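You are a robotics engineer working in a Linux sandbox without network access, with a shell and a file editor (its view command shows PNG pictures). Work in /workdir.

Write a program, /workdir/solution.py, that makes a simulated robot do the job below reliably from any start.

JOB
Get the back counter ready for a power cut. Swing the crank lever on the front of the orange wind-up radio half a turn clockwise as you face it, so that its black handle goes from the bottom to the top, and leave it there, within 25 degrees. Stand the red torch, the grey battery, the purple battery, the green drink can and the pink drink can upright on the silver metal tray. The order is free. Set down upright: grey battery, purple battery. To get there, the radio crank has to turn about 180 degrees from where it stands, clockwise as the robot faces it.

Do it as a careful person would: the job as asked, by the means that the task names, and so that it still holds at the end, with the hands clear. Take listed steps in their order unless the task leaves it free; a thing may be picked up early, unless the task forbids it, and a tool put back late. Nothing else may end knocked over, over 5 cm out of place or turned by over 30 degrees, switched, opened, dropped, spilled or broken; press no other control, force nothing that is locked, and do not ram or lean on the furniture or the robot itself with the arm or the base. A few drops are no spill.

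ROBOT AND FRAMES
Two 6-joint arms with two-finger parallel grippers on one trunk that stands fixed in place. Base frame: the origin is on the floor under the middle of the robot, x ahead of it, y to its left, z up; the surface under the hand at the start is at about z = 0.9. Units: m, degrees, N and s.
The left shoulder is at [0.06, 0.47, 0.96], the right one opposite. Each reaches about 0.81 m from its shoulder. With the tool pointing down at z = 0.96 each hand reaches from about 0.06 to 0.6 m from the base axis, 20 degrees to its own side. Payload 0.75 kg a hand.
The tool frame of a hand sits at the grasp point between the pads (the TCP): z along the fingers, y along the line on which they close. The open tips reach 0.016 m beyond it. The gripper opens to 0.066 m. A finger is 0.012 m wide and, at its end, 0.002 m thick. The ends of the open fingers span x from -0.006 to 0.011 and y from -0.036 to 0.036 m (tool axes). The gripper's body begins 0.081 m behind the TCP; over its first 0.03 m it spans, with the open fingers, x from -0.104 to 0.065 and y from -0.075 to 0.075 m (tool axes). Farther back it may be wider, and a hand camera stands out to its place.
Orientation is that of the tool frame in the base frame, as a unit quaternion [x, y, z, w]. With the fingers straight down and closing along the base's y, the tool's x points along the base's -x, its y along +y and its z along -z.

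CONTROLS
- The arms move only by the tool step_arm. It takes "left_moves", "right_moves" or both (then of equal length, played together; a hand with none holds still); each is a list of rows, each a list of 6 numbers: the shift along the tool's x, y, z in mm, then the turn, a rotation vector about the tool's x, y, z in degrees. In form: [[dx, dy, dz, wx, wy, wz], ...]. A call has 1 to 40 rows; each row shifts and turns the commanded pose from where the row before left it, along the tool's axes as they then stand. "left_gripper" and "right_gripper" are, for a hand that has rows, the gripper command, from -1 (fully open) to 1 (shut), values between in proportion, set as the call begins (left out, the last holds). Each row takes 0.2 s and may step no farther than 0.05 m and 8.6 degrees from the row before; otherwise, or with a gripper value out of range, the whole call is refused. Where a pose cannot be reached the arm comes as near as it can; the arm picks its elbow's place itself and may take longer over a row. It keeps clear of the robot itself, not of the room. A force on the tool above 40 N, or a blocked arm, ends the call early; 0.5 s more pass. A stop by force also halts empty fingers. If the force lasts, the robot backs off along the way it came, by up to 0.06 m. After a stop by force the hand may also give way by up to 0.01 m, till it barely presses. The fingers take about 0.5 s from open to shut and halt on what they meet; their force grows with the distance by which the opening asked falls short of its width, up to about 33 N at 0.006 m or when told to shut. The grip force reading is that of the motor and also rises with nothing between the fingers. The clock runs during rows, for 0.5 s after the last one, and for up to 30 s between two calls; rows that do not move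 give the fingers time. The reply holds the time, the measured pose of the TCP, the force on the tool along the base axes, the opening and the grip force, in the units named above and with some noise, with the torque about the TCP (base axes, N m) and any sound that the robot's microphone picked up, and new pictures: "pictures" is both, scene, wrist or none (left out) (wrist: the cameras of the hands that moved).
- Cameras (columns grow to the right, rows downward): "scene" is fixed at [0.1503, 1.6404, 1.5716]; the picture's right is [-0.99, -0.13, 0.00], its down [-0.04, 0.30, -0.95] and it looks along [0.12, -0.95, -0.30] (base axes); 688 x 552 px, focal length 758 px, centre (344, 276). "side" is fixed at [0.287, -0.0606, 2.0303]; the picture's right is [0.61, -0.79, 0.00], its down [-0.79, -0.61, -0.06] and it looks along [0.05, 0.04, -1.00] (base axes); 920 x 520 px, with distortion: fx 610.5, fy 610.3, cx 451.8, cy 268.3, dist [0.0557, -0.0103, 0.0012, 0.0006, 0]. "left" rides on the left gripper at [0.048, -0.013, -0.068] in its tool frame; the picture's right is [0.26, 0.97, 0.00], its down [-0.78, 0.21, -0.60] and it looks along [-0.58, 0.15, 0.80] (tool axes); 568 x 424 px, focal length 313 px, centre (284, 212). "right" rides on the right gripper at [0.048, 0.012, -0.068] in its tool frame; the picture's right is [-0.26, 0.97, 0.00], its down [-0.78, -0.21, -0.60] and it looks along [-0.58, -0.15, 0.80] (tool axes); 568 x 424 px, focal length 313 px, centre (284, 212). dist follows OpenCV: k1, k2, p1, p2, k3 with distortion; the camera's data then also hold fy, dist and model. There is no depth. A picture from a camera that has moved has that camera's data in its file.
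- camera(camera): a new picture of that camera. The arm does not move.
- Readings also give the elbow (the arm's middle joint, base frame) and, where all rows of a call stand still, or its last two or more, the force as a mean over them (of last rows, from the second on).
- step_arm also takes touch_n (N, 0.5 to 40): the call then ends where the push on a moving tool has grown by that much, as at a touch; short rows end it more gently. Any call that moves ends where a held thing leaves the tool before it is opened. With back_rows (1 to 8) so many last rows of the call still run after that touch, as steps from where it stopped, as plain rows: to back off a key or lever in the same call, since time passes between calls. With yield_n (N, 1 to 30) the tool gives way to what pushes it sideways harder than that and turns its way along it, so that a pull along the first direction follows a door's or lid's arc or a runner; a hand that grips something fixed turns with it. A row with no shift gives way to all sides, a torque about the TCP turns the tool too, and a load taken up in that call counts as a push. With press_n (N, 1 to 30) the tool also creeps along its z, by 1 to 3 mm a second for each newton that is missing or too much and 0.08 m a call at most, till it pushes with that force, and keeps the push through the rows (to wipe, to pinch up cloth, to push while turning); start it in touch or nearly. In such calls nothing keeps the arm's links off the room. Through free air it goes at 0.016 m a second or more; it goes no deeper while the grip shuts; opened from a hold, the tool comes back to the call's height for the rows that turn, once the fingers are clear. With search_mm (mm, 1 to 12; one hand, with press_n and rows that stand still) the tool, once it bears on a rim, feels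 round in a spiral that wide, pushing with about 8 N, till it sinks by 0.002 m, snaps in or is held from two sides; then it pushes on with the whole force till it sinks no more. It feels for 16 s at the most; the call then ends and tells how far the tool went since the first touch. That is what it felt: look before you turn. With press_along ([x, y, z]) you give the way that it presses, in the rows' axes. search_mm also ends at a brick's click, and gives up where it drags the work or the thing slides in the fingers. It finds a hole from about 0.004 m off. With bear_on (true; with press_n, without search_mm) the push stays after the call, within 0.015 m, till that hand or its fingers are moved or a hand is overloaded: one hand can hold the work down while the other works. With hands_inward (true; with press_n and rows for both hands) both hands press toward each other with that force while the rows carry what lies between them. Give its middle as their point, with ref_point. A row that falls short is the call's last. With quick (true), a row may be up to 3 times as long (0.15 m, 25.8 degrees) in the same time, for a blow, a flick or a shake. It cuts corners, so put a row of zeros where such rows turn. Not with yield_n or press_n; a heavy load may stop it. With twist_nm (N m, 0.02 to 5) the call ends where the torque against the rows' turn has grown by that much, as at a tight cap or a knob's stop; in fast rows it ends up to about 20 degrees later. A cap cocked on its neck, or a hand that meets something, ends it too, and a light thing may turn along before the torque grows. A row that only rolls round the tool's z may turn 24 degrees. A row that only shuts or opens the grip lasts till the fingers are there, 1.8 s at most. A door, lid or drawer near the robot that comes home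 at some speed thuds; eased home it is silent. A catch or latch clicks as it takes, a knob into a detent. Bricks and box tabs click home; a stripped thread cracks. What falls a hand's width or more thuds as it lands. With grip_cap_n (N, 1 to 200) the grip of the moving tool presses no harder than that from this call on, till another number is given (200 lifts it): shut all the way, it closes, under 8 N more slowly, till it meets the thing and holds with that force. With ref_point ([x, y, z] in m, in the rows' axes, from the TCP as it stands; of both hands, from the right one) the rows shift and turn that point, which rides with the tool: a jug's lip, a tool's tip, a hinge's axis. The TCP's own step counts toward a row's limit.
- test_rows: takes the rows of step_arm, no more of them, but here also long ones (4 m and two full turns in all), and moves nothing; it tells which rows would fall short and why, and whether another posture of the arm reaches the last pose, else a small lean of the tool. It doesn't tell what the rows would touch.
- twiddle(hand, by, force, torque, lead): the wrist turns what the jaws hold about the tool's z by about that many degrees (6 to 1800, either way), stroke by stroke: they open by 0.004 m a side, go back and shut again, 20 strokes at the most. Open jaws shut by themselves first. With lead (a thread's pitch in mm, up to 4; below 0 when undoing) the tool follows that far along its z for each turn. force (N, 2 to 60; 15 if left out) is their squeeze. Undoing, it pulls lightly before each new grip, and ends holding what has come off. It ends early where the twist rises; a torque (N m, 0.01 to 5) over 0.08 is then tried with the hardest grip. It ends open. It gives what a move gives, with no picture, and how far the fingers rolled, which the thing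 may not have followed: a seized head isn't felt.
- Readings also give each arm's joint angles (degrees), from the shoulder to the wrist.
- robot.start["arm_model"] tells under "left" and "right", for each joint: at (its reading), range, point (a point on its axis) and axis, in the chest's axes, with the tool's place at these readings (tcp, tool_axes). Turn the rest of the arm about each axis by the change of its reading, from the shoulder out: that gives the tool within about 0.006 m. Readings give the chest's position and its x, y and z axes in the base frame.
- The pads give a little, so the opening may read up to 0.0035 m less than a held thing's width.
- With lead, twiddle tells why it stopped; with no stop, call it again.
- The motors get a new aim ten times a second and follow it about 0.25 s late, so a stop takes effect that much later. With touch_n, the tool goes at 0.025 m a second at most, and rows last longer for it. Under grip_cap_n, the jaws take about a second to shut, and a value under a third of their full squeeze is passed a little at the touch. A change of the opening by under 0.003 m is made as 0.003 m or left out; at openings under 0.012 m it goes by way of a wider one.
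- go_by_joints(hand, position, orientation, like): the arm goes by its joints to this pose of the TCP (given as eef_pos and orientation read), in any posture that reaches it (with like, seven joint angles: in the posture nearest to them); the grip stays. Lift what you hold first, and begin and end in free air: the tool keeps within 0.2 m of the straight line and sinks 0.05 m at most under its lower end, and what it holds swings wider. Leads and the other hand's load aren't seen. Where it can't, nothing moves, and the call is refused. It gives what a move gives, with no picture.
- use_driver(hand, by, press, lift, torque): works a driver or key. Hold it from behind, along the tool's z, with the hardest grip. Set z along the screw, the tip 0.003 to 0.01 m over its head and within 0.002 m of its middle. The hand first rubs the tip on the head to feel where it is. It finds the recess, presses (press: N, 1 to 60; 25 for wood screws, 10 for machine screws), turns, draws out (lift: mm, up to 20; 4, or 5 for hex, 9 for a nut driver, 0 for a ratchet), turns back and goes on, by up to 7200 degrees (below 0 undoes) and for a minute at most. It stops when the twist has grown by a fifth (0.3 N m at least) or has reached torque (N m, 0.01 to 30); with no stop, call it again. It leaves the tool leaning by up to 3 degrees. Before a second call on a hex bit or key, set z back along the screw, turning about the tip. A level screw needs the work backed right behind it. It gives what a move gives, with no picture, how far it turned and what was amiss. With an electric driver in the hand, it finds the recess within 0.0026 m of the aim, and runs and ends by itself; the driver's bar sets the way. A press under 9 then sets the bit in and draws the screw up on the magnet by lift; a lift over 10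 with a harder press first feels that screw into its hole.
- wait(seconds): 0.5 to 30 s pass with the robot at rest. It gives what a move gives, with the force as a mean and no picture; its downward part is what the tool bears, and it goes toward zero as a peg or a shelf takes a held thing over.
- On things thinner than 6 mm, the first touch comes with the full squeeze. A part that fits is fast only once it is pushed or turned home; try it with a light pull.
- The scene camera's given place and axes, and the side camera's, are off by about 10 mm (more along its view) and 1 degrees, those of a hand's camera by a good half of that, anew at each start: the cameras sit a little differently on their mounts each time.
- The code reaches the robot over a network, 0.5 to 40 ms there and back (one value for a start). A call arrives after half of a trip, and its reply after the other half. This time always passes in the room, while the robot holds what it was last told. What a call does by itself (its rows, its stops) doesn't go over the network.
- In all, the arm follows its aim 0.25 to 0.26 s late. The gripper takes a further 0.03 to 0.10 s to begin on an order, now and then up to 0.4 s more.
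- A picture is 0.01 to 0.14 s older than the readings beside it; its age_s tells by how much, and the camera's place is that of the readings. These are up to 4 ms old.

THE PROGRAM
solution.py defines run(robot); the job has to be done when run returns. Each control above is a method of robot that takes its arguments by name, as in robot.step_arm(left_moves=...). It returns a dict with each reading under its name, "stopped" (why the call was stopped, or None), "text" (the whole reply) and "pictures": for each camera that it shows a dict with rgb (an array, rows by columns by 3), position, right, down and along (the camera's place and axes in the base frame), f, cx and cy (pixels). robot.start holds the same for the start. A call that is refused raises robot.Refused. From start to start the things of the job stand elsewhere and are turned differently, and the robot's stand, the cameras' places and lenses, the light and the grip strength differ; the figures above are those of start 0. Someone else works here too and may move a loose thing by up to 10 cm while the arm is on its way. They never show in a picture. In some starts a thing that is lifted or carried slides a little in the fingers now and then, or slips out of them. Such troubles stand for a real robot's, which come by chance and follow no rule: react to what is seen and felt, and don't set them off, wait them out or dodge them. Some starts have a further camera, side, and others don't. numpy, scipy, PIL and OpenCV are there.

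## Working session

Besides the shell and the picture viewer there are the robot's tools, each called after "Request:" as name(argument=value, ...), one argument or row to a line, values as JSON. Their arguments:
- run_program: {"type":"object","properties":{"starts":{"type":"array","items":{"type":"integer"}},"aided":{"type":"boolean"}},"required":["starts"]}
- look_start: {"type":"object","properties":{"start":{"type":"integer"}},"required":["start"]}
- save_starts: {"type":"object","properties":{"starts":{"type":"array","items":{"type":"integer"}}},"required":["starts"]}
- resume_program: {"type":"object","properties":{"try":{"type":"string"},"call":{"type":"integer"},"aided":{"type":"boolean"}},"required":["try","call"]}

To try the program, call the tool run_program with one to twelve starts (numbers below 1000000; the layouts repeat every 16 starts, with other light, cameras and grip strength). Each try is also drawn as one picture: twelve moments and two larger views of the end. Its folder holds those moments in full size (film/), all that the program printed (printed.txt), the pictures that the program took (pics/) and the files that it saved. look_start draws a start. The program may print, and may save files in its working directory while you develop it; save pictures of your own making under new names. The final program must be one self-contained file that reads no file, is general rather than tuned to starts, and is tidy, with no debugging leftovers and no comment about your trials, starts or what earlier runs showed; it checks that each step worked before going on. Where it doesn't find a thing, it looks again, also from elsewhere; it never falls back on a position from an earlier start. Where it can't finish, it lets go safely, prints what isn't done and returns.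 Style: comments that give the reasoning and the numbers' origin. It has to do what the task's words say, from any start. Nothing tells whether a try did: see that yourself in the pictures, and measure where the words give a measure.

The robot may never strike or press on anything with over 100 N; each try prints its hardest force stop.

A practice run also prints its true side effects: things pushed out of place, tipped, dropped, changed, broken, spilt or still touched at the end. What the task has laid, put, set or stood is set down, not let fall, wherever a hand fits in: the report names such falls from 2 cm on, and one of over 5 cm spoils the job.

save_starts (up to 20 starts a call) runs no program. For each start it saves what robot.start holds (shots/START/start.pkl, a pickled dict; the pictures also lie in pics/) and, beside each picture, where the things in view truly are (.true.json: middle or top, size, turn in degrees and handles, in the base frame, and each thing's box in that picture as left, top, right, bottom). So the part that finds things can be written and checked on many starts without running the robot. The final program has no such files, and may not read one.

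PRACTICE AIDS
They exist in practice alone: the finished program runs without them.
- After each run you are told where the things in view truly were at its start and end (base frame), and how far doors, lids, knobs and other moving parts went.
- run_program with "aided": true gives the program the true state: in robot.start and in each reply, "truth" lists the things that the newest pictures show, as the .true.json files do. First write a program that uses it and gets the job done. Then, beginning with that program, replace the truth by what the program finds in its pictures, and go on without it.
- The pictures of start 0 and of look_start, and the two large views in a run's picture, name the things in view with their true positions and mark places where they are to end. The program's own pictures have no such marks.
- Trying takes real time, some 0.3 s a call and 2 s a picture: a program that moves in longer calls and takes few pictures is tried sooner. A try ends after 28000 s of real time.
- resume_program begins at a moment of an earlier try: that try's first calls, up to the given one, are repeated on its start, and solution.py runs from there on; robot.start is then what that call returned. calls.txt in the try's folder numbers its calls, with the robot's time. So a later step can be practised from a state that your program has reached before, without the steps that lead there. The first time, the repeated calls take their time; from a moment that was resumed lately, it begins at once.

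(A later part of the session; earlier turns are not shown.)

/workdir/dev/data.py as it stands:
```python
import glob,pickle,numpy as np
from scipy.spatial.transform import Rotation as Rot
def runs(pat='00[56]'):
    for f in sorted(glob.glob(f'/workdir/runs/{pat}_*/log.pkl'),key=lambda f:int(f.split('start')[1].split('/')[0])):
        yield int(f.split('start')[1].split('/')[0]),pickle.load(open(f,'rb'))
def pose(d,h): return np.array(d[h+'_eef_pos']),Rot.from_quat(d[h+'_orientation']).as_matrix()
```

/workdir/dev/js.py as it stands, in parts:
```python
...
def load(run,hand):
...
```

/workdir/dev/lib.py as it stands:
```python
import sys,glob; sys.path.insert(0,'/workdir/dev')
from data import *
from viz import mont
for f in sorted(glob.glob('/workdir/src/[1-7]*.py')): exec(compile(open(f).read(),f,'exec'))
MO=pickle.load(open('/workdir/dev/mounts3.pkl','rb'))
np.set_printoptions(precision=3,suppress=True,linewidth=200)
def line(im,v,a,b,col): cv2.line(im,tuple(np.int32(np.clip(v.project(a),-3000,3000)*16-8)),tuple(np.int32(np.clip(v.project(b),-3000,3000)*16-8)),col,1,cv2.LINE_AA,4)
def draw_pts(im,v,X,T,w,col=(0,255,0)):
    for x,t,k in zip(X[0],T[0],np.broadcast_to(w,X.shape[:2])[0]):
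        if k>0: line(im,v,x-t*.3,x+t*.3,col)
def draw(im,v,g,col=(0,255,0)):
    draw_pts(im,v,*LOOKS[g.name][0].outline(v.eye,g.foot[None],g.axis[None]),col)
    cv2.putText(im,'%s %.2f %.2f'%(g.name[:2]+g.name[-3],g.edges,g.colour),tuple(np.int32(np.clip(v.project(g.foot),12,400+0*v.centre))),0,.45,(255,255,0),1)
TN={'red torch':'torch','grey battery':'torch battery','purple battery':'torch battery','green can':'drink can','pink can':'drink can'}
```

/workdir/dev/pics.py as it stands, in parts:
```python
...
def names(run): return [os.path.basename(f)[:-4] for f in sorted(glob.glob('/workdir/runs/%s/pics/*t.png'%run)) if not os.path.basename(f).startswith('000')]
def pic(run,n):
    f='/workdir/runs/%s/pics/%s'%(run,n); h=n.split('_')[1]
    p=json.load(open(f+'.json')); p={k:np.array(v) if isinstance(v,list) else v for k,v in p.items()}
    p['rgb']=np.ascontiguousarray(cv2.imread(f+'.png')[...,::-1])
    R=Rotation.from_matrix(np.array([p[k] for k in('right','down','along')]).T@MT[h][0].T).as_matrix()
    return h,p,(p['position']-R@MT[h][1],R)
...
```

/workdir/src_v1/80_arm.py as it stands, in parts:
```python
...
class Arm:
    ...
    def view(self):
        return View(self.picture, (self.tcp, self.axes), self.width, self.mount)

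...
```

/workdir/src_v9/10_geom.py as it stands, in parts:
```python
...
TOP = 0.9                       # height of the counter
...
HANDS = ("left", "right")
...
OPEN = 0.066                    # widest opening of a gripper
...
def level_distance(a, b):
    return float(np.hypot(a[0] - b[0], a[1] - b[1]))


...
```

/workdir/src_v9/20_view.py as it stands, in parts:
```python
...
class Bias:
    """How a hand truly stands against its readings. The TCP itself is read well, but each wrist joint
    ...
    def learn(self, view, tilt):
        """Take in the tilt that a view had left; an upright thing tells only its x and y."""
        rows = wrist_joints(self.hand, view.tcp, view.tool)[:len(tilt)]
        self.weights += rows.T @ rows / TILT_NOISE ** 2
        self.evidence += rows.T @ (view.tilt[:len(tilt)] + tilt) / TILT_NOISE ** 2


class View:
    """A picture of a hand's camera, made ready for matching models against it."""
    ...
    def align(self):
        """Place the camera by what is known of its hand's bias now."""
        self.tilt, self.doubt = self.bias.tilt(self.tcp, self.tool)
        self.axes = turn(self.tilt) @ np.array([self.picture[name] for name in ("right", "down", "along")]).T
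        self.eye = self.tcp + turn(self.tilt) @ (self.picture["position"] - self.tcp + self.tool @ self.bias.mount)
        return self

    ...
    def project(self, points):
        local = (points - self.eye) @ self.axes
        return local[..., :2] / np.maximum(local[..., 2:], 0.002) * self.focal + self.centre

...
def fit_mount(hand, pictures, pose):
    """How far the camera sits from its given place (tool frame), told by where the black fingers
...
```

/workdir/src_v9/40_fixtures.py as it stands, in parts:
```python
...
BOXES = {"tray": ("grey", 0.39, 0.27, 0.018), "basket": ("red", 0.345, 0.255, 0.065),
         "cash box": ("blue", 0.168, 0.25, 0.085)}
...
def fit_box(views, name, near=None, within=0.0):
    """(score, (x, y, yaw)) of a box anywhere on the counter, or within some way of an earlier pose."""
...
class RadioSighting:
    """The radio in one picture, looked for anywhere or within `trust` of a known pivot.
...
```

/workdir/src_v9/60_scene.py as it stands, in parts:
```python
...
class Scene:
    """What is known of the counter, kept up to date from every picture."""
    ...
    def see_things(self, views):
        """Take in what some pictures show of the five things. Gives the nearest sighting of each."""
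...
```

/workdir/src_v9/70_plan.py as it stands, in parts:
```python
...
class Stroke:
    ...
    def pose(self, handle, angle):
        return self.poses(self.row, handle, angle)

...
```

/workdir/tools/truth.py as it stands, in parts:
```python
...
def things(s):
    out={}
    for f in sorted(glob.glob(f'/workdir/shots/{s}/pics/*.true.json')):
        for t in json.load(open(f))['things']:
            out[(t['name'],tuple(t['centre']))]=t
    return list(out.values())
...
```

```bash
cd /workdir && head -c 29000 src/90_job*
```

```text
# ---------------------------------------------------------------- the job

GRIP_FORCE = 20         # holds a full can well and doesn't dent it
KNOB_FORCE = 9          # the pads have to twist on the crank's handle; a hard grip triples the effort
SURVEY_HEIGHT = 1.27    # as high as the wrist can still look down from
SAFE_HEIGHT = 1.09      # the fingertips clear the torch, which is the tallest thing
ATTEMPTS = 6            # setbacks after which a step is given up


def perch(hand, bearing):
    """High and drawn in, out of the other arm's way, with the camera toward a bearing."""
    return from_polar(hand, [0.2, bearing, SURVEY_HEIGHT, 0, 12, 0])


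def viewpoint(hand, point, back, height, lean):
    """So far short of a point, or as near to that as the arm gets without stretching."""
    span, wrist = point - SHOULDER[hand], -WRIST_TO_TCP * tool_axes(np.array([0, 0, 0, 0, lean, 0]))[:, 2]
    farthest = np.sqrt(0.575 ** 2 - (height + wrist[2] - SHOULDER[hand][2]) ** 2) - wrist[0]
    return from_polar(hand, [np.clip(np.hypot(*span[:2]) - back, 0.19, farthest), heading(span), height, 0, lean, 0])


class Load:
    """A thing in the fingers, in the tool's frame."""

    def __init__(self, arm, thing, grasp, middle, axis):
        self.thing, self.grip, self.grasp = thing, grip_for(thing), grasp
        self.middle, self.axis = (middle - grasp[:3]) @ arm.axes, axis @ arm.axes
        self.floor = arm.tcp[2] - self.depth(arm.axes)      # the counter's height as this hand reads it
        self.marks = self.skin(arm.look())

    def depth(self, axes):
        """How far under the TCP its lowest point is."""
        solid, steep = self.thing.solid, min(abs(axes[2] @ self.axis), 1)
        return steep * solid.height / 2 + np.sqrt(1 - steep ** 2) * solid.radius - axes[2] @ self.middle

    def balls(self):
        solid = self.thing.solid
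        along = np.linspace(-0.5, 0.5, 5)[:, None] * (solid.height - solid.radius)
        return np.c_[self.middle + along * self.axis, np.full(5, solid.radius)]

    def skin(self, view):
        """The side that faces the camera, unrolled at a millimetre a row from 0.04 under its foot:
        how sharply the brightness changes along it, and NaN where it is out of sight."""
        solid, axes = self.thing.solid, turn(view.tilt) @ view.tool
        foot = view.tcp + axes @ (self.middle - self.axis * solid.height / 2)
        frame, away, _ = solid.frame(view.eye, foot, axes @ self.axis)
        z, around = np.mgrid[-0.04:solid.height + 0.005:0.001, -0.7:0.7:0.05]
        local = np.dstack([solid.radius * np.cos(around), solid.radius * np.sin(around), z])
        pixels = view.index(view.project(foot + local @ frame))
        slope = np.diff(cv2.GaussianBlur(log_colours(view.rgb, 1.5)[0][pixels], (0, 0), 1), axis=0)
        in_sight = view.free[pixels] & (away * np.cos(around) > solid.radius)
        return np.where(in_sight[1:], np.sqrt(abs(slope)), np.nan)

    def sight(self, view):
        """Take in how far it has slid toward its foot since the last picture: the shift at which the
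        marks on its side match best. A shift that leaves less of them to compare counts for less, and
        one that would take its top out of the pads isn't tried."""
        now, matches = self.skin(view), np.zeros(40)
        room = self.thing.solid.height / 2 + self.middle @ self.axis + 0.008
        for shift in range(min(int(1000 * room), 40)):
            before, after = self.marks[40:], now[40 - shift:len(now) - shift]
            both = np.isfinite(before + after)
            if both.sum() > 300:
                matches[shift] = np.corrcoef(before[both], after[both])[0, 1] * np.sqrt(both.mean())
        if (slid := np.nan_to_num(matches).argmax()) > 3:
            print(f"The {self.thing.name} has slid {slid} mm in the fingers.")
            self.middle = self.middle - 0.001 * slid * self.axis
        self.marks = self.skin(view)

    def held(self, arm):
        return arm.width > 0.6 * self.grip.width

    def where(self, arm):
        """The thing as it is if it is let go now."""
        axis = arm.axes @ self.axis
        place = at_height(arm.tcp + arm.axes @ self.middle, TOP)
        return Thing(self.thing.name, place, 0.008, axis if lies(axis) else UP)


class Job:
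    def __init__(self, robot):
        self.arms = {hand: Arm(robot, hand) for hand in HANDS}
        self.scene, self.setbacks = Scene(), Counter()
        self.push = 2.0     # what the crank takes, as far as is known

    # ---- getting about and looking

    def travel(self, arm, goal):
        arm.follow(find_route(arm.hand, arm.pose, goal, hand_balls(arm.hand, arm.width), self.scene.obstacles()))
        arm.learn_droop()

    def park(self, arm):
        goal = perch(arm.hand, heading(at_height(self.scene.tray, TOP) - SHOULDER[arm.hand]))
        if np.linalg.norm(goal[:3] - arm.pose[:3]) > 0.03:
            self.travel(arm, goal)

    def other(self, hand):
        return self.arms[HANDS[hand == HANDS[0]]]

    def choose(self, hand):
        """The arm that is to work, with the other one out of its way."""
        self.park(self.other(hand))
        return self.arms[hand]

    def look_from(self, hand, pose):
        arm = self.choose(hand)
        self.travel(arm, pose)
        return arm.look()

    def withdraw(self, arm):
        """After a setback: open, draw back a little and go straight up, above all that stands."""
        for attempt in range(3):
            try:
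                if arm.tcp[2] < SAFE_HEIGHT - 0.01:
                    arm.weight = 0.0
                    arm.fingers(OPEN)
                    if arm.tcp[0] > self.scene.pivot[0] - 0.11 or attempt:
                        arm.follow(shifted(backed(arm.pose, 0.04), 0.015 * UP), 0.05)
                    arm.rise(SAFE_HEIGHT)
                break
            except Setback as why:
                print("While drawing back:", why)
        arm.unflip(perch(arm.hand, heading(arm.tcp - SHOULDER[arm.hand])))

    def sweep_views(self, arm, bearings):
        """Pictures from high up, where nothing can be hit, the first from where the hand is."""
        shots = [(arm.picture, (arm.tcp, arm.axes))]
        for bearing in bearings:
            ends = to_polar(arm.hand, np.array([arm.pose, perch(arm.hand, INWARD[arm.hand] * bearing)]))
            arm.follow(from_polar(arm.hand, np.linspace(*ends, 9)), pictures="wrist")
            shots.append((arm.picture, (arm.tcp, arm.axes)))
        quality, mount = fit_mount(arm.hand, [picture for picture, _ in shots], shots[-1][1])
        if quality > 0.3:
            arm.bias.mount = mount
        return [View(picture, pose, OPEN, arm.bias) for picture, pose in shots]

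    def survey(self):
        """Find the radio, the tray and the things; from other bearings if the first don't show them."""
        scene, views = self.scene, []
        for bearings in ((50, 25, 0), (60, 37, 12)):
            fresh = [view for arm in self.arms.values() for view in self.sweep_views(arm, bearings)]
            views += fresh
            radios = [RadioSighting(view) for view in fresh]
            radio = max(radios, key=lambda sighting: sighting.score)
            if radio.score < 0.42:
                continue
            scene.pivot, scene.pivot_error, scene.angle = radio.place, radio.error, radio.angle
            for sighting in radios:
                if sighting.score > 0.5 and level_distance(sighting.place, radio.place) < 0.06:
                    sighting.view.bias.learn(sighting.view, sighting.tilt)
            scene.see_things([view.align() for view in views])
            score, tray = fit_box([view.align() for view in views], "tray")
            if score > 0.5:
                scene.tray = tray
                for name in ("basket", "cash box"):
                    score, pose = fit_box(views, name)
                    if score > 0.2:
                        scene.boxes[name] = pose
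                return self.view_tray(first=True)
        raise Setback("the radio or the tray isn't in sight")

    def view_tray(self, first=False):
        """Both hands look at the tray from close above; their errors partly cancel. Later looks
        are hindered by what stands on it, so they only count if it has clearly been moved."""
        scene = self.scene
        views = [self.look_from(hand, viewpoint(hand, at_height(scene.tray, TOP), 0.12, 1.18, 8)) for hand in HANDS]
        seen = scene.see_things(views)
        pose, moved = scene.find_tray(views)
        if first or moved:
            scene.tray = pose
        return seen

    def viewpoints(self, name):
        """Where to look for a thing, in sets that are weighed together, as one view may have it hidden
        and show a look-alike: both hands round its last place, then each over its half of the counter."""
        if name in self.scene.things:
            place = self.scene.things[name].place
            yield [(hand, viewpoint(hand, place, back, height, lean))
                   for hand in sorted(HANDS, key=lambda hand: -level_distance(place, SHOULDER[hand]))
                   for back, height, lean in ((0.05, 1.18, 0), (0.12, 1.13, 20))]
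        for hand in HANDS:
            yield [(hand, from_polar(hand, [radius, INWARD[hand] * bearing, 1.18, 0, 10, 0]))
                   for radius, bearing in ((0.22, 55), (0.4, 45), (0.4, 20), (0.22, 20), (0.22, -20), (0.4, -10))]

    def look_for(self, name):
        for poses in self.viewpoints(name):
            if name in self.scene.see_things([self.look_from(hand, pose) for hand, pose in poses]):
                return
        self.setbacks[name] += ATTEMPTS // 2 - 1        # a second search is all that is worth it
        raise Setback(f"the {name} is nowhere in sight")

    def preview(self, name, hand):
        """A look from a safe height at what a step is about, and at what stands round it."""
        scene = self.scene
        point, back, lean = (scene.pivot, 0.22, 30) if name == CRANK else (scene.things[name].place, 0.12, 20)
        view = self.look_from(hand, viewpoint(hand, point, back, 1.12, lean))
        seen = scene.see_things([view])
        if not (scene.see_radio(view) if name == CRANK else name in seen):
            raise Setback(f"the {name} doesn't show where it was")

    # ---- the crank

    def swing_crank(self, step):
        """Stroke by stroke, with a close look before and after each."""
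        scene, arm = self.scene, self.choose(step.hand)
        arm.fingers(KNOB_OPENING)
        for _ in range(9):
            stroke, believed = next(strokes(scene, arm.hand)), scene.angle
            hold = stroke.pose(stroke.handles[0, 0], believed)
            scene.failed[CRANK].append(hold)        # till it has worked
            sighting = scene.see_radio(self.look_from(arm.hand, crank_lookout(hold)))
            if not sighting:
                raise Setback("the crank isn't in sight")
            if CRANK in self.open_steps() and abs(scene.angle - believed) < 15:
                self.take_handle(arm, stroke, sighting)
                try:
                    self.wind(arm, stroke)
                finally:
                    self.leave_handle(arm)
            elif CRANK not in self.open_steps():
                return
            scene.failed[CRANK].pop()
        raise Setback("the crank doesn't get to the top")

    def take_handle(self, arm, stroke, sighting):
        """Come in slowly along the fingers. The readings' error changes as the wrist rolls, so the
        handle is sighted once more with the wrist as it will hold it."""
        angle, handle = sighting.angle, sighting.handle
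        arm.follow(shifted(backed(stroke.pose(handle, angle), 0.06), 0.008 * UP))
        again = RadioSighting(arm.look(), sighting.place)
        if again.score > 0.35 and np.linalg.norm(again.handle - handle) < 0.02:
            handle = again.handle
        hold = stroke.pose(handle, angle)
        near = backed(hold, 0.035)
        arm.follow(near, 0.06)
        arm.settle(near[:3], [0.003, 0.003, 0.003])
        arm.shift(hold[:3] - arm.tcp, 0.03)
        arm.settle(hold[:3], [0.003, 0.0025, 0.0025])
        arm.fingers(0, 7, grip_cap_n=KNOB_FORCE)
        if not 0.016 < arm.width < 0.032:
            self.leave_handle(arm)
            raise Setback("the crank's handle isn't in the fingers")

    def leave_handle(self, arm):
        """Stop pushing, open and draw back."""
        arm.relax()
        arm.fingers(KNOB_OPENING)
        arm.follow([shifted(arm.pose, 0.004 * UP), shifted(backed(arm.pose, 0.06), 0.01 * UP)], 0.07)

    def wind(self, arm, stroke):
        """Lead the handle round to the end of a stroke. Each command lies a few degrees ahead of
        it, and beyond that by as much as the arm gives way to the push. That push grows while the
        crank stays behind and drops when it runs ahead. Where the hand strays from the handle's
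        circle, the pads are sliding, and it is pushed back."""
        scene, goal = self.scene, stroke.angles[-1]
        handle = arm.tcp + KNOB_HOLD * arm.axes[:, 2]
        centre, way = handle - CRANK_RADIUS * crank_arm(scene.angle), np.sign(goal - scene.angle)
        stalls, astray = 0, 0.0
        while way * (goal - scene.angle) > 2 and stalls < 14:
            before, aim = scene.angle, scene.angle + 8 * way
            arm.push(stroke.pose(handle + CRANK_RADIUS * (crank_arm(aim) - crank_arm(before)), aim),
                     self.push * crank_arm(aim + 90 * way) - np.clip(800 * astray, -6, 6) * crank_arm(aim),
                     grip_cap_n=max(KNOB_FORCE, 4 + self.push / 2))
            handle = arm.tcp + KNOB_HOLD * arm.axes[:, 2]
            _, y, z = handle - centre
            astray = np.hypot(y, z) - CRANK_RADIUS
            if abs(astray) > 0.013 or arm.width < 0.016:
                raise Setback("the crank's handle slipped out")
            scene.angle = (np.degrees(np.arctan2(y, -z)) + 90) % 360 - 90
            stalls += way * (scene.angle - before) < 2
            # A degree of the crank is 0.9 mm, for which the arm pushes with about 0.3 N.
            self.push = np.clip(self.push + 0.3 * way * (aim - scene.angle), 0, 30)
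        self.push = max(self.push - 2, 0)

    # ---- the five things

    def move_thing(self, step):
        """Take a thing to its spot. If it can't be put there, it goes back to where it was."""
        if step.cost > 8:       # the hand would be 0.017 deep in something
            raise Setback(f"there is no safe way to take the {step.name}")
        scene, arm = self.scene, self.choose(step.hand)
        arm.fingers(grip_for(scene.things[step.name]).opening)
        scene.failed[step.name].append(step.take)       # till it has worked
        poses = self.hover(arm, scene.things[step.name], step.take)
        load = poses and self.pick(arm, scene.things[step.name], *poses)
        scene.failed[step.name].pop()
        if not load:
            return
        put = step.put
        if not lies(tool_axes(put) @ load.axis):
            put = arm.squared(put + [0, 0, 0, 0, np.degrees(np.arccos(-load.axis[2])) - put[4], 0], UP)
        try:
            arrived = self.bring(arm, load, put) and not self.tray_has_moved(self.other(arm.hand))
            if not arrived:
                self.bring(arm, load, load.grasp)
            self.set_down(arm, load)
        finally:
            scene.things[step.name] = load.where(arm)
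        self.let_go(arm, load)
        self.setbacks[step.name] += lies(scene.things[step.name].axis)      # so fetching can't go on for ever
        if not arrived:
            self.view_tray()
            raise Setback(f"the {step.name} had to be put back")

    def hover(self, arm, thing, take):
        """Sight the thing from close behind and go to straight above it. Gives the aim that brings
        the hand to the grasp, and that grasp; or None if the plan no longer fits how it stands.

        Someone may move it meanwhile, so it is looked at once more from above. Little of it shows
        there; in doubt, the hand goes back for a better look, which then has to be clear."""
        for _ in range(2):
            view = self.look_from(arm.hand, lookout(take, thing.top(), lies(thing.axis)))
            sighting = self.scene.see_things([view]).get(thing.name)
            if not sighting:
                raise Setback(f"the {thing.name} doesn't show where it was")
            if level_distance(sighting.place, thing.place) > 0.02 or sighting.axis @ thing.axis < 0.97:
                return None
            axis = self.scene.things[thing.name].axis
            grasp = arm.squared(np.r_[hold_point(sighting.foot, sighting.axis, grip_for(thing)), take[3:]], axis)
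            over = above(grasp, thing.top() + sighting.rise)
            arm.follow(over, 0.08)
            arm.settle(over[:3], [0.003, 0.0012, 0.008])
            check = fit_thing(arm.look(), thing.name, sighting.place, axis, 0.004)
            if check.score > min(0.65, 1.6 * check.seen) and level_distance(check.place, sighting.place) < 0.012:
                break
        else:
            if not sighting.clear:
                raise Setback(f"the {thing.name} doesn't show under the hand")
        return shifted(arm.pose, (grasp[2] - over[2]) * UP), grasp

    def pick(self, arm, thing, aim, grasp):
        """Come straight down round the thing and close on it."""
        grip = grip_for(thing)
        arm.follow(aim, 0.04)
        if arm.tcp[2] - grasp[2] > 0.012:
            raise Setback(f"a finger came down on the {thing.name}")
        arm.settle(grasp[:3], [0.004, 0.003, 0.003])
        arm.fingers(0, 7, grip_cap_n=GRIP_FORCE)
        if abs(arm.width - grip.width + 0.001) > 0.006:
            raise Setback(f"the {thing.name} isn't in the fingers")
        arm.weight = grip.weight
        return Load(arm, thing, grasp, grasp[:3] + thing.axis * (thing.solid.height / 2 - grip.height), thing.axis)

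    def bring(self, arm, load, put):
        """Carry the load to over a spot, at a second try if the arm is stopped. Gives whether it is there."""
        for _ in range(2):
            try:
                self.carry(arm, load, put)
                return True
            except Setback as why:
                if not load.held(arm):
                    raise
                print(f"While carrying the {load.thing.name}:", why)
        return False

    def tray_has_moved(self, arm):
        """The idle hand looks on from afar. That is rough, so it raises the alarm only once."""
        moved = not self.setbacks["tray"] and self.scene.find_tray([arm.look()])[1]
        self.setbacks["tray"] += moved
        return moved

    def lift(self, arm, load):
        """To the height for carrying, and higher if a picture shows that the load has slid."""
        arm.rise(load.floor + load.depth(arm.axes) + CARRY_HEIGHT)
        load.sight(arm.look())
        if not load.held(arm):
            raise Setback(f"the {load.thing.name} has slipped out")
        arm.rise(load.floor + load.depth(arm.axes) + CARRY_HEIGHT)

    def carry(self, arm, load, put):
        """Slowly, and no higher than the tray's rim asks for, so that a slip does little harm. A load
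        that has slid would catch on that rim, so the hand stops short of it for another look."""
        scene = self.scene
        for short_of_rim in (True, False):
            self.lift(arm, load)
            goal = np.r_[put[:2], load.floor + load.depth(tool_axes(put)) + CARRY_HEIGHT, put[3:]]
            balls, obstacles = np.r_[hand_balls(arm.hand, arm.width), load.balls()], scene.obstacles(load.thing.name)
            route = find_route(arm.hand, np.r_[arm.tcp, arm.pose[3:]], goal, balls, obstacles, scene.edge())
            if short_of_rim:
                gaps = level_gap(scene.tray_outline(), *route.T[:2]) - load.thing.solid.radius
                route = route[np.minimum.accumulate(gaps) > 0.02]
            arm.follow(route, 0.06)
        arm.settle(goal[:3], [0.006, 0.006, 1.0])
        load.sight(arm.look())

    def set_down(self, arm, load):
        """Lower it till the hand no longer follows: then it rests on what is under it. The joints
        can also stick for a step or two, so a halt well above the tray has to last longer. The aim
        never gets more than 0.025 under the hand, which presses with some 12 N."""
        floor = load.floor + load.depth(arm.axes)
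        try:
            arm.shift(min(floor + 0.018 - arm.tcp[2], -0.005) * UP, 0.04, rest=1)
            heights = [np.inf] * 4 + [arm.tcp[2]]
            while (heights[-3 if arm.tcp[2] < floor + 0.009 else -5] - arm.tcp[2] > 0.003
                   and floor - 0.045 < arm.tcp[2] < arm.pose[2] + 0.025):
                arm.shift(-0.004 * UP, 0.03, rest=1)
                heights.append(arm.tcp[2])
        except Setback:
            if arm.tcp[2] > floor + 0.012 or not load.held(arm):
                raise

    def let_go(self, arm, load):
        """Open, leave straight up and see that the thing stays as it was put."""
        thing, put = self.scene.things[load.thing.name], np.r_[arm.tcp, arm.pose[3:]]
        top = thing.top() + arm.tcp[2] - load.depth(arm.axes) - TOP
        arm.weight = 0.0
        arm.fingers(load.grip.opening)
        arm.rise(above(put, top)[2])
        arm.follow(shifted(lookout(put, top, lies(thing.axis)), SAG * UP), 0.08)
        if thing.name not in self.scene.see_things([arm.look()]):
            raise Setback(f"the {thing.name} doesn't show where it was put")

    # ---- the whole

    def open_steps(self):
        """The crank counts as done within half of the 25 degrees that are allowed."""
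        things = [name for name in LOOKS if not self.scene.on_tray(name)]
        return things if abs(self.scene.angle - 180) <= 12 else [CRANK, *things]

    def attempt(self, name, action, *arguments):
        """Do a part of a step. After a setback the hands get clear and its thing is looked for anew."""
        try:
            action(*arguments)
            return True
        except Setback as why:
            print(f"Setback ({name}):", why)
            self.setbacks[name] += 1
            if name in self.scene.things:
                self.scene.things[name].lost, self.scene.things[name].error = True, 0.03
            for arm in self.arms.values():
                self.withdraw(arm)
            return False

    def do_step(self, step, todo):
        self.preview(step.name, step.hand)
        if step.name in self.open_steps():
            step = plan(self.scene, todo, [step.name])[0]
            (self.swing_crank if step.name == CRANK else self.move_thing)(step)

    def confirm(self):
        """Look at everything again, since a later step may have upset an earlier one."""
        scene, seen = self.scene, self.view_tray()
        self.preview(CRANK, min(HANDS, key=lambda hand: level_distance(scene.pivot, SHOULDER[hand])))
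        for name in LOOKS:
            if scene.on_tray(name) and name not in seen:
                scene.things[name].lost = True

    def work(self):
        """Step by step till a last look finds nothing left that is worth trying."""
        scene, confirmed = self.scene, False
        for _ in range(40):
            todo = [name for name in self.open_steps() if self.setbacks[name] < ATTEMPTS]
            missing = [name for name in todo if name != CRANK and scene.missing(name)]
            if missing:
                self.attempt(missing[0], self.look_for, missing[0])
            elif todo:
                # A step that keeps failing waits for the others, which may make room for it.
                fewest = min(self.setbacks[name] // 2 for name in todo)
                step = plan(scene, todo, [name for name in todo if self.setbacks[name] // 2 == fewest])[0]
                self.attempt(step.name, self.do_step, step, todo)
                confirmed = False
            elif confirmed or self.setbacks["last look"] > 1:
                break
            else:
                confirmed = self.attempt("last look", self.confirm)


def run(robot):
    job = Job(robot)
    if not any(job.attempt("first look", job.survey) for _ in range(2)):
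        print("Nothing is done: the radio and the tray weren't found.")
        return
    job.work()
    for arm in job.arms.values():
        job.attempt("leaving", job.park, arm)
    left = job.open_steps()
    print("Not done: " + ", ".join(left) if left else "Done: the crank is at the top and the things are on the tray.")
```

```bash
cd /workdir && tail -c +29001 src/90_job*; for s in 151 154 145 146 152; do echo == $s; ls runs/034_start$s; cat runs/034_start$s/printed.txt; done
```

```text
== 151
calls.txt
film
film.png
pics
printed.txt
solution.py
The purple battery has slid 4 mm in the fingers.
Setback (red torch): stopped in row 6 (left hand): the held thing left the tool; the commanded pose is now the measured one
Not done: red torch
== 154
calls.txt
film
film.png
pics
printed.txt
solution.py
Setback (purple battery): there is no safe way to take the purple battery
Setback (purple battery): there is no safe way to take the purple battery
Setback (purple battery): there is no safe way to take the purple battery
Setback (purple battery): there is no safe way to take the purple battery
Setback (purple battery): there is no safe way to take the purple battery
Setback (purple battery): there is no safe way to take the purple battery
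Not done: purple battery
== 145
calls.txt
film
film.png
pics
printed.txt
solution.py
Setback (grey battery): the grey battery doesn't show where it was
Setback (purple battery): stopped in row 7 (right hand): the held thing left the tool; the commanded pose is now the measured one
Setback (purple battery): the purple battery isn't in the fingers
The green can has slid 5 mm in the fingers.
Setback (purple battery): stopped in row 13 (right hand): the held thing left the tool; the commanded pose is now the measured one
The purple battery has slid 20 mm in the fingers.
Done: the crank is at the top and the things are on the tray.
== 146
calls.txt
film
film.png
pics
printed.txt
solution.py
Setback (red torch): the red torch had to be put back
Done: the crank is at the top and the things are on the tray.
== 152
calls.txt
film
film.png
pics
printed.txt
solution.py
Setback (pink can): the pink can had to be put back
The purple battery has slid 7 mm in the fingers.
The red torch has slid 4 mm in the fingers.
Done: the crank is at the top and the things are on the tray.
```

View /workdir/runs/034_start154/film.png

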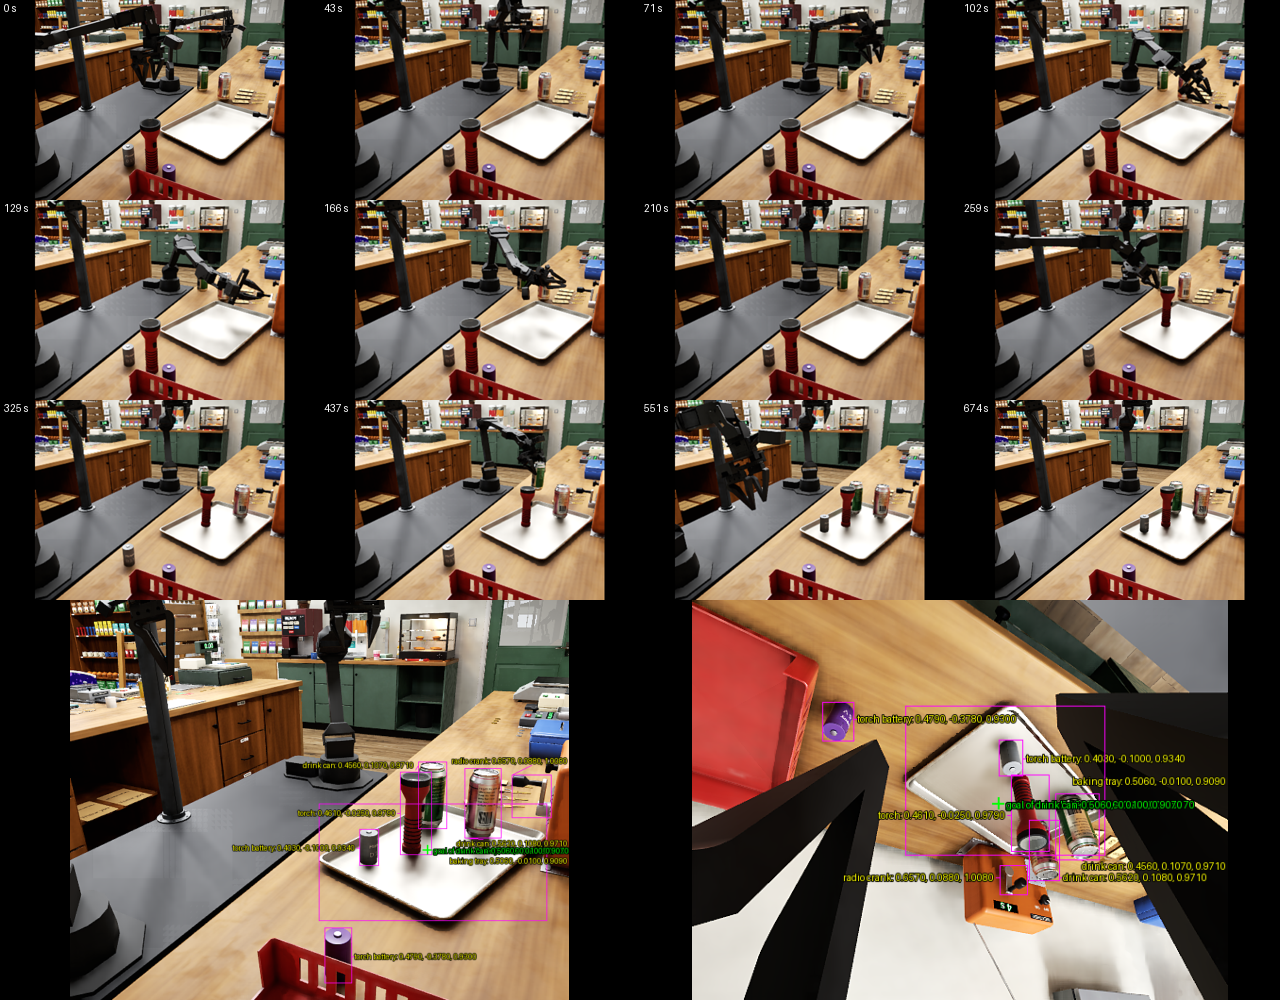

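View /workdir/runs/034_start151/film.png

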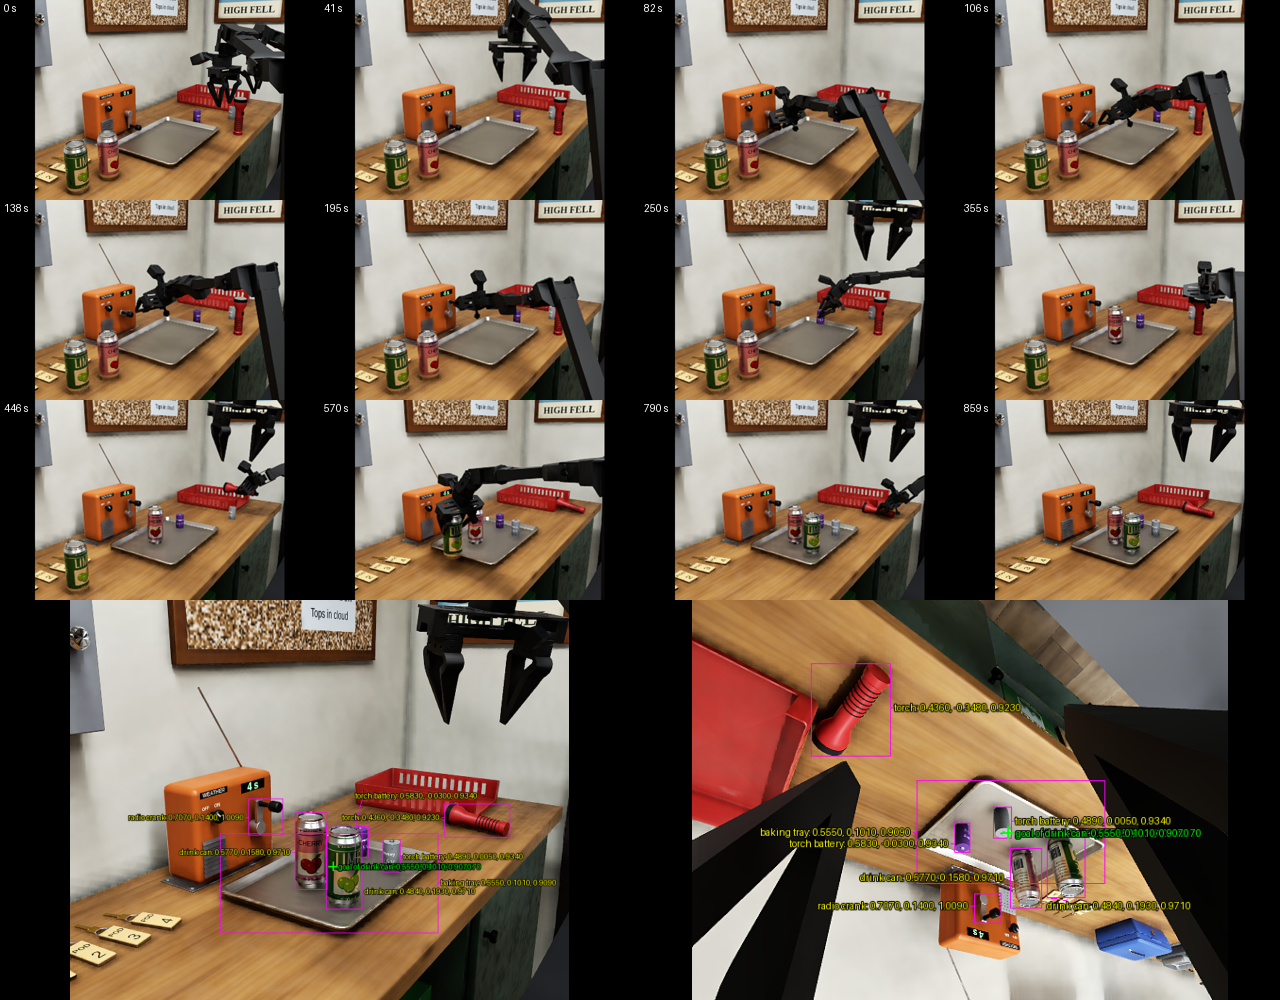

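```bash
cd /workdir && cat dev/pics.py dev/q3.py dev/hook.py tools/build.sh tools/pm.py; ls runs/034_start154/pics | head -20; head -30 runs/034_start154/calls.txt
```

```text
from lib import *
import json,os
_S=pickle.load(open('/workdir/shots/0/start.pkl','rb'))
def _mount(h):
    p=_S['pictures'][h]; R=Rotation.from_quat(_S[h+'_orientation']).as_matrix()
    return R.T@np.array([p[k] for k in('right','down','along')]).T, R.T@(np.array(p['position'])-_S[h+'_eef_pos'])
MT={h:_mount(h) for h in HANDS}
def names(run): return [os.path.basename(f)[:-4] for f in sorted(glob.glob('/workdir/runs/%s/pics/*t.png'%run)) if not os.path.basename(f).startswith('000')]
def pic(run,n):
    f='/workdir/runs/%s/pics/%s'%(run,n); h=n.split('_')[1]
    p=json.load(open(f+'.json')); p={k:np.array(v) if isinstance(v,list) else v for k,v in p.items()}
    p['rgb']=np.ascontiguousarray(cv2.imread(f+'.png')[...,::-1])
    R=Rotation.from_matrix(np.array([p[k] for k in('right','down','along')]).T@MT[h][0].T).as_matrix()
    return h,p,(p['position']-R@MT[h][1],R)
def width_of(p,pose,b):
    dark=p['rgb'].max(2)<60; best=None
    v=View(p,pose,OPEN,b)
    for w in (.066,.058,.054,.052,.033,.024):
        m=np.zeros(dark.shape,np.uint8)
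        for corners in finger_outlines(w):
            a,bb,c,d=v.project(v.tcp+corners@(turn(v.tilt)@v.tool).T); cv2.fillPoly(m,[np.int32([a,bb,c,d])],1)
        s=dark[m>0].mean()
        if best is None or s>best[0]+.003: best=s,w
    return best[1]
def replay(run):
    """yields (name, view, width, scene) after the survey; the scene is tracked roughly"""
    N=names(run); B={h:Bias(h) for h in HANDS}; views=[]; scene=Scene()
    for h in HANDS:
        sh=[pic(run,'000_'+h)]+[pic(run,n) for n in N if n.endswith(h)][:3]
        q,m=fit_mount(h,[s[1] for s in sh],sh[-1][2])
        if q>.3: B[h].mount=m
        views+=[View(s[1],s[2],OPEN,B[h]) for s in sh]
    radios=[RadioSighting(v) for v in views]; radio=max(radios,key=lambda s:s.score)
    scene.pivot,scene.pivot_error=radio.place,radio.error
    for s in radios:
        if s.score>.5 and level_distance(s.place,radio.place)<.06: s.view.bias.learn(s.view,s.tilt)
    scene.see_things([v.align() for v in views])
    scene.tray=fit_box([v.align() for v in views],'tray')[1]
    two=[View(*pic(run,n)[1:],OPEN,B[n.split('_')[1]]) for n in N[6:8]]
    scene.see_things(two); scene.tray=scene.find_tray(two)[0]
    for n in N[6:]:
        h,p,pose=pic(run,n); w=width_of(p,pose,B[h])
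        yield n,View(p,pose,w,B[h]),w,scene
from pics import *
for run in sys.argv[1:]:
    k=int(run.split('start')[1])%16
    T=[t for f in glob.glob('/workdir/shots/%d/pics/*.true.json'%k) for t in (lambda x:x if isinstance(x,list) else x['things'])(json.load(open(f)))]
    n,v,w,scene=next(replay(run))
    print(run,{n[:6]:(round(1000*min([level_distance(t['centre'],scene.things[n].place) for t in T if t['name']==TN[n]] or [9])) if n in scene.things else None) for n in LOOKS},flush=True)

# ================= DEBUG HOOK
import pickle, time, traceback, inspect
np.set_printoptions(precision=3, suppress=True, linewidth=220)
_LOG=[]; _F=open('trace.txt','w'); _T={}
def dbg(*a): print('[%d]'%len(_LOG),*a,file=_F,flush=True)
def mm(v): return '('+' '.join('%.1f'%(1000*x) for x in np.ravel(v))+')'
class _Rob:
    def __init__(s,r): s.r=r; s.start=r.start; s.Refused=r.Refused; s.keep('start',{},r.start)
    def keep(s,name,kw,rep):
        _LOG.append((name,kw,rep)); _T['last']=rep
        if rep.get('truth'): _T['truth']=rep['truth']
        if rep.get('stopped'): dbg('STOPPED',rep['stopped'][8:110])
        return rep
    def __getattr__(s,name): return lambda **kw: s.keep(name,kw,getattr(s.r,name)(**kw))
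_TN={'red torch':'torch','grey battery':'torch battery','purple battery':'torch battery','green can':'drink can','pink can':'drink can'}
def _near(name,p):
    c=[t for t in _T.get('truth',[]) if t['name']==_TN.get(name,name)]
    return min(c,key=lambda t:level_distance(t['centre'],p)) if c else None
def _wrap(cls,name,after=None,before=None):
    f=getattr(cls,name)
    def g(s,*a,**k):
        if before: before(s,*a,**k)
        r=f(s,*a,**k)
        if after: after(s,r,*a,**k)
        return r
    setattr(cls,name,g)
def _play(s,r,*a,**k):
    L=_T['last']
    who=[f.function for f in inspect.stack(0)[2:10] if f.function not in('g','follow','push','look_from','<listcomp>')][:2]
    dbg('  ',s.hand[0],'/'.join(who[::-1]),'t%.0f'%L['time'],'(%.0f %.0f %.1f)'%tuple(1000*s.tcp),'lag',mm(s.tcp-s.command[0]),'r%.1f'%np.degrees(np.linalg.norm(turn_vector(s.axes@s.command[1].T))),'F','%.0f,%.0f,%.0f'%tuple(L[s.hand+'_ft_force']),'w%.1f g%.0f'%(1000*s.width,L[s.hand+'_finger_force']),*(['ang %.0f'%_T['job'].scene.angle,'push %.0f'%_T['job'].push,s.pose[3:].round(),'q',np.round(L[s.hand+'_joint angles'])[[1,3]]] if 'wind' in who else []))
_wrap(Arm,'play',_play)
_wrap(Arm,'follow',lambda s,r,*a,**k:(_F.seek(_F.tell()-1),print(' off',mm(s.tcp-s.pose[:3]),file=_F)))
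def _bias(b): return np.degrees(np.linalg.solve(b.weights,b.evidence)).round(1)
def _st(s,r,views):
    for n,g in r.items():
        t=_near(n,g.place)
        dbg('see',n,'%.2f seen %.2f rng %.2f'%(g.score,g.seen,g.range),'at',mm(s.things[n].place[:2]),*(['err',mm((g.place-t['centre'])[:2]),'tilt',t['tilt']] if t else []),*(['LIES %.0f %.0f'%(heading(g.axis),np.degrees(g.axis[2]))] if lies(g.axis) else ['axis',np.degrees(g.axis[:2]).round(1)]),'bias',_bias(g.view.bias))
_wrap(Scene,'see_things',_st)
def _sr(r,_,view,*a):
    t=_near('radio crank',r.place)
    dbg('radio','%.2f %.0f'%(r.score,r.angle),mm(r.place),'handle',mm(r.handle),*([t['now'],mm(r.handle-t['handles'][0])] if t else []),'tilt',np.degrees(r.tilt).round(1),'bias',_bias(view.bias))
_wrap(RadioSighting,'__init__',_sr)
_fb=fit_box
def fit_box(views,name,*a):
    q,T=r=_fb(views,name,*a); t=name=='tray' and _near('baking tray',T)
    dbg('box',name,'%.2f'%q,T,*([mm(T[:2]-t['centre'][:2]),'%.1f'%((np.degrees(T[2])-t['yaw']+90)%180-90)] if t else [])); return r
_plan=plan
def plan(scene,todo,*a):
    st=r=_plan(scene,todo,*a); dbg('PLAN',['%s%s %.2f'%(x.name[:6],x.hand[0],x.cost) for x in st],st[0].take,st[0].put); return r
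_run=run
def run(robot):
    _wrap(Job,'__init__',lambda s,r,*a:_T.__setitem__('job',s))
    try: _run(_Rob(robot))
    except Exception: dbg(traceback.format_exc()); raise
    finally:
        pickle.dump(_LOG,open('log.pkl','wb')); print('calls',len(_LOG),'time',_T['last']['time'],'cpu %.0f'%time.process_time())
_wrap(Job,'pick',lambda s,r,arm,*a:dbg('picked roll %.1f'%r.grasp[5],'floor',mm(r.floor),'droop %.2f'%np.degrees(arm.droop[0])))
_ft=fit_thing
def fit_thing(view,name,place,axis=UP,trust=None):
    c=_ft(view,name,place,axis,trust)
    if trust==0.004: dbg('hover check %.2f seen %.2f'%(c.score,c.seen),mm((c.place-place)[:2]))
    return c
_wrap(Job,'set_down',lambda s,r,arm,load:dbg('contact',mm(arm.tcp[2]-load.floor-load.depth(arm.axes))),lambda s,arm,load:dbg('carried at',mm(arm.tcp[2]-load.floor-load.depth(arm.axes))))
def _ls(s,r,view):
    t=_near(s.thing.name,view.tcp); dbg('in hand',mm(view.tcp[2]+(view.tool@s.middle)[2]),*(['true',mm(t['centre'][2]),'tilt',t['tilt']] if t else []))
_wrap(Load,'sight',_ls)
def _sb(s,*a): Exception.__init__(s,*a); dbg('SETBACK',*a)
Setback.__init__=_sb
#!/bin/bash
cd /workdir
if [ "$1" = final ]; then cat src/[0-9]*.py > solution.py; else cat src/[0-9]*.py dev/hook.py > solution.py; fi
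python -m py_compile solution.py && wc -l solution.py
import cv2,numpy as np,glob,sys
run,a,b=sys.argv[1],int(sys.argv[2]),int(sys.argv[3]); ims=[]
for f in sorted(glob.glob(f'/workdir/runs/{run}/pics/*t.png')):
    n=f.split('/')[-1][:-4]
    if a<=int(n[:3])<=b:
        im=cv2.resize(cv2.imread(f),(380,284)); cv2.putText(im,n,(5,20),0,0.7,(0,255,0),2); ims.append(im)
ims+=[0*ims[0]]*(-len(ims)%5)
cv2.imwrite('/workdir/view/a.png',np.vstack([np.hstack(ims[i:i+5]) for i in range(0,len(ims),5)]))
000_left.json
000_left.png
000_right.json
000_right.png
000_scene.json
000_scene.png
000_side.json
000_side.png
001_left.json
001_left.png
003_left.json
003_left.png
004_left.json
004_left.png
005_right.json
005_right.png
007_right.json
007_right.png
008_right.json
008_right.png
1 5.4 s step_arm
2 7.5 s step_arm
3 9.6 s step_arm
4 13.4 s step_arm
5 15.5 s step_arm
6 17.6 s step_arm
7 36.7 s step_arm
8 42.7 s step_arm
9 43.4 s step_arm
10 47.0 s step_arm
11 51.1 s step_arm
12 51.8 s step_arm
13 59.8 s step_arm
14 65.2 s step_arm
15 66.0 s step_arm
16 70.7 s step_arm
17 73.7 s step_arm
18 74.4 s step_arm
19 77.4 s step_arm
20 78.1 s step_arm
21 80.4 s step_arm
22 81.3 s step_arm
23 83.8 s step_arm
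24 87.9 s step_arm
25 88.8 s step_arm
26 89.7 s step_arm
27 90.6 s step_arm
28 91.5 s step_arm
29 92.4 s step_arm
30 93.3 s step_arm
```

```bash
cd /workdir && export OMP_NUM_THREADS=1 OPENBLAS_NUM_THREADS=1 && cat dev/lib.py && cat > dev/b1.py <<'EOF'
from pics import *
def survey(run):
    N=names(run); B={h:Bias(h) for h in HANDS}; views=[]; scene=Scene()
    for h in HANDS:
        sh=[pic(run,'000_'+h)]+[pic(run,n) for n in N if n.endswith(h)][:3]
        q,m=fit_mount(h,[s[1] for s in sh],sh[-1][2])
        if q>.3: B[h].mount=m
        views+=[View(s[1],s[2],OPEN,B[h]) for s in sh]
    radios=[RadioSighting(v) for v in views]; radio=max(radios,key=lambda s:s.score)
    scene.pivot,scene.pivot_error=radio.place,radio.error
    for s in radios:
        if s.score>.5 and level_distance(s.place,radio.place)<.06: s.view.bias.learn(s.view,s.tilt)
    scene.see_things([v.align() for v in views])
    scene.tray=fit_box([v.align() for v in views],'tray')[1]
    return scene,views,B
def drawbox(im,v,name,pose,col):
    _,l,w,h=BOXES[name]
    c=pose[0]+1j*pose[1]+np.exp(1j*pose[2])*np.array([l+1j*w,-l+1j*w,-l-1j*w,l-1j*w])/2
    for z in (TOP,TOP+h):
        P=np.stack([c.real,c.imag,z+0*c.real],-1)
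        P=np.concatenate([np.linspace(P[i],P[(i+1)%4],20) for i in range(4)])
        ok=((P-v.eye)@v.axes)[:,2]>0.02
        for q in v.project(P[ok]):
            if abs(q).max()<3000: cv2.circle(im,tuple(map(int,q)),2,col,-1)
if __name__=='__main__':
    run=sys.argv[1]
    scene,views,B=survey(run)
    R={n:fit_box(views,n) for n in ('basket','cash box')}
    print(R, {n:t.place.round(3) for n,t in scene.things.items()})
    ims=[]
    for v in views:
        im=v.rgb.copy()
        for n,(q,p) in R.items():
            if p is not None: drawbox(im,v,n,p,(0,255,0))
        ims.append(im[...,::-1])
    cv2.imwrite('/workdir/view/a.png',cv2.resize(np.vstack([np.hstack(ims[:4]),np.hstack(ims[4:])]),None,fx=.8,fy=.8))
EOF
cd dev && python b1.py 034_start154; python - <<'EOF'
import json,glob
for f in glob.glob('/workdir/shots/10/pics/*.true.json'):
    x=json.load(open(f)); x=x if isinstance(x,list) else x['things']
    print(f,[(t['name'],t.get('centre')) for t in x])
EOF
```

```text
import sys,glob; sys.path.insert(0,'/workdir/dev')
from data import *
from viz import mont
for f in sorted(glob.glob('/workdir/src/[1-7]*.py')): exec(compile(open(f).read(),f,'exec'))
MO=pickle.load(open('/workdir/dev/mounts3.pkl','rb'))
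np.set_printoptions(precision=3,suppress=True,linewidth=200)
def line(im,v,a,b,col): cv2.line(im,tuple(np.int32(np.clip(v.project(a),-3000,3000)*16-8)),tuple(np.int32(np.clip(v.project(b),-3000,3000)*16-8)),col,1,cv2.LINE_AA,4)
def draw_pts(im,v,X,T,w,col=(0,255,0)):
    for x,t,k in zip(X[0],T[0],np.broadcast_to(w,X.shape[:2])[0]):
        if k>0: line(im,v,x-t*.3,x+t*.3,col)
def draw(im,v,g,col=(0,255,0)):
    draw_pts(im,v,*LOOKS[g.name][0].outline(v.eye,g.foot[None],g.axis[None]),col)
    cv2.putText(im,'%s %.2f %.2f'%(g.name[:2]+g.name[-3],g.edges,g.colour),tuple(np.int32(np.clip(v.project(g.foot),12,400+0*v.centre))),0,.45,(255,255,0),1)
TN={'red torch':'torch','grey battery':'torch battery','purple battery':'torch battery','green can':'drink can','pink can':'drink can'}
{'basket': (1.8621701350570579, array([ 0.588, -0.531,  0.045])), 'cash box': (0.7511645374716287, array([0.675, 0.888, 0.143]))} {'red torch': array([ 0.41 , -0.338,  0.9  ]), 'grey battery': array([ 0.328, -0.343,  0.9  ]), 'purple battery': array([ 0.478, -0.369,  0.9  ]), 'green can': array([0.309, 0.369, 0.9  ]), 'pink can': array([0.454, 0.286, 0.9  ])}
/workdir/shots/10/pics/000_side.true.json [('radio crank', [0.657, 0.09, 0.961]), ('torch battery', [0.333, -0.348, 0.93]), ('baking tray', [0.506, -0.01, 0.909]), ('torch', [0.409, -0.344, 0.975]), ('torch battery', [0.479, -0.378, 0.93]), ('drink can', [0.314, 0.366, 0.967]), ('drink can', [0.452, 0.281, 0.967]), ('pod key', [0.565, 0.284, 0.904]), ('pod key', [0.566, 0.34, 0.904]), ('wind-up radio power switch', [0.67, 0.2, 1.035]), ('pod key', [0.566, 0.397, 0.904])]
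/workdir/shots/10/pics/000_scene.true.json [('radio crank', [0.657, 0.09, 0.961]), ('torch battery', [0.333, -0.348, 0.93]), ('baking tray', [0.506, -0.01, 0.909]), ('torch', [0.409, -0.344, 0.975]), ('torch battery', [0.479, -0.378, 0.93]), ('drink can', [0.314, 0.366, 0.967]), ('drink can', [0.452, 0.281, 0.967]), ('pod key', [0.565, 0.284, 0.904]), ('pod key', [0.566, 0.34, 0.904]), ('wind-up radio power switch', [0.67, 0.2, 1.035]), ('pod key', [0.566, 0.397, 0.904])]
/workdir/shots/10/pics/000_right.true.json [('radio crank', [0.657, 0.09, 0.961]), ('torch battery', [0.333, -0.348, 0.93]), ('baking tray', [0.506, -0.01, 0.909]), ('torch', [0.409, -0.344, 0.975]), ('torch battery', [0.479, -0.378, 0.93]), ('drink can', [0.314, 0.366, 0.967]), ('drink can', [0.452, 0.281, 0.967]), ('pod key', [0.565, 0.284, 0.904]), ('pod key', [0.566, 0.34, 0.904]), ('wind-up radio power switch', [0.67, 0.2, 1.035]), ('pod key', [0.566, 0.397, 0.904])]
/workdir/shots/10/pics/000_left.true.json [('radio crank', [0.657, 0.09, 0.961]), ('torch battery', [0.333, -0.348, 0.93]), ('baking tray', [0.506, -0.01, 0.909]), ('torch', [0.409, -0.344, 0.975]), ('torch battery', [0.479, -0.378, 0.93]), ('drink can', [0.314, 0.366, 0.967]), ('drink can', [0.452, 0.281, 0.967]), ('pod key', [0.565, 0.284, 0.904]), ('pod key', [0.566, 0.34, 0.904]), ('wind-up radio power switch', [0.67, 0.2, 1.035]), ('pod key', [0.566, 0.397, 0.904])]
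```

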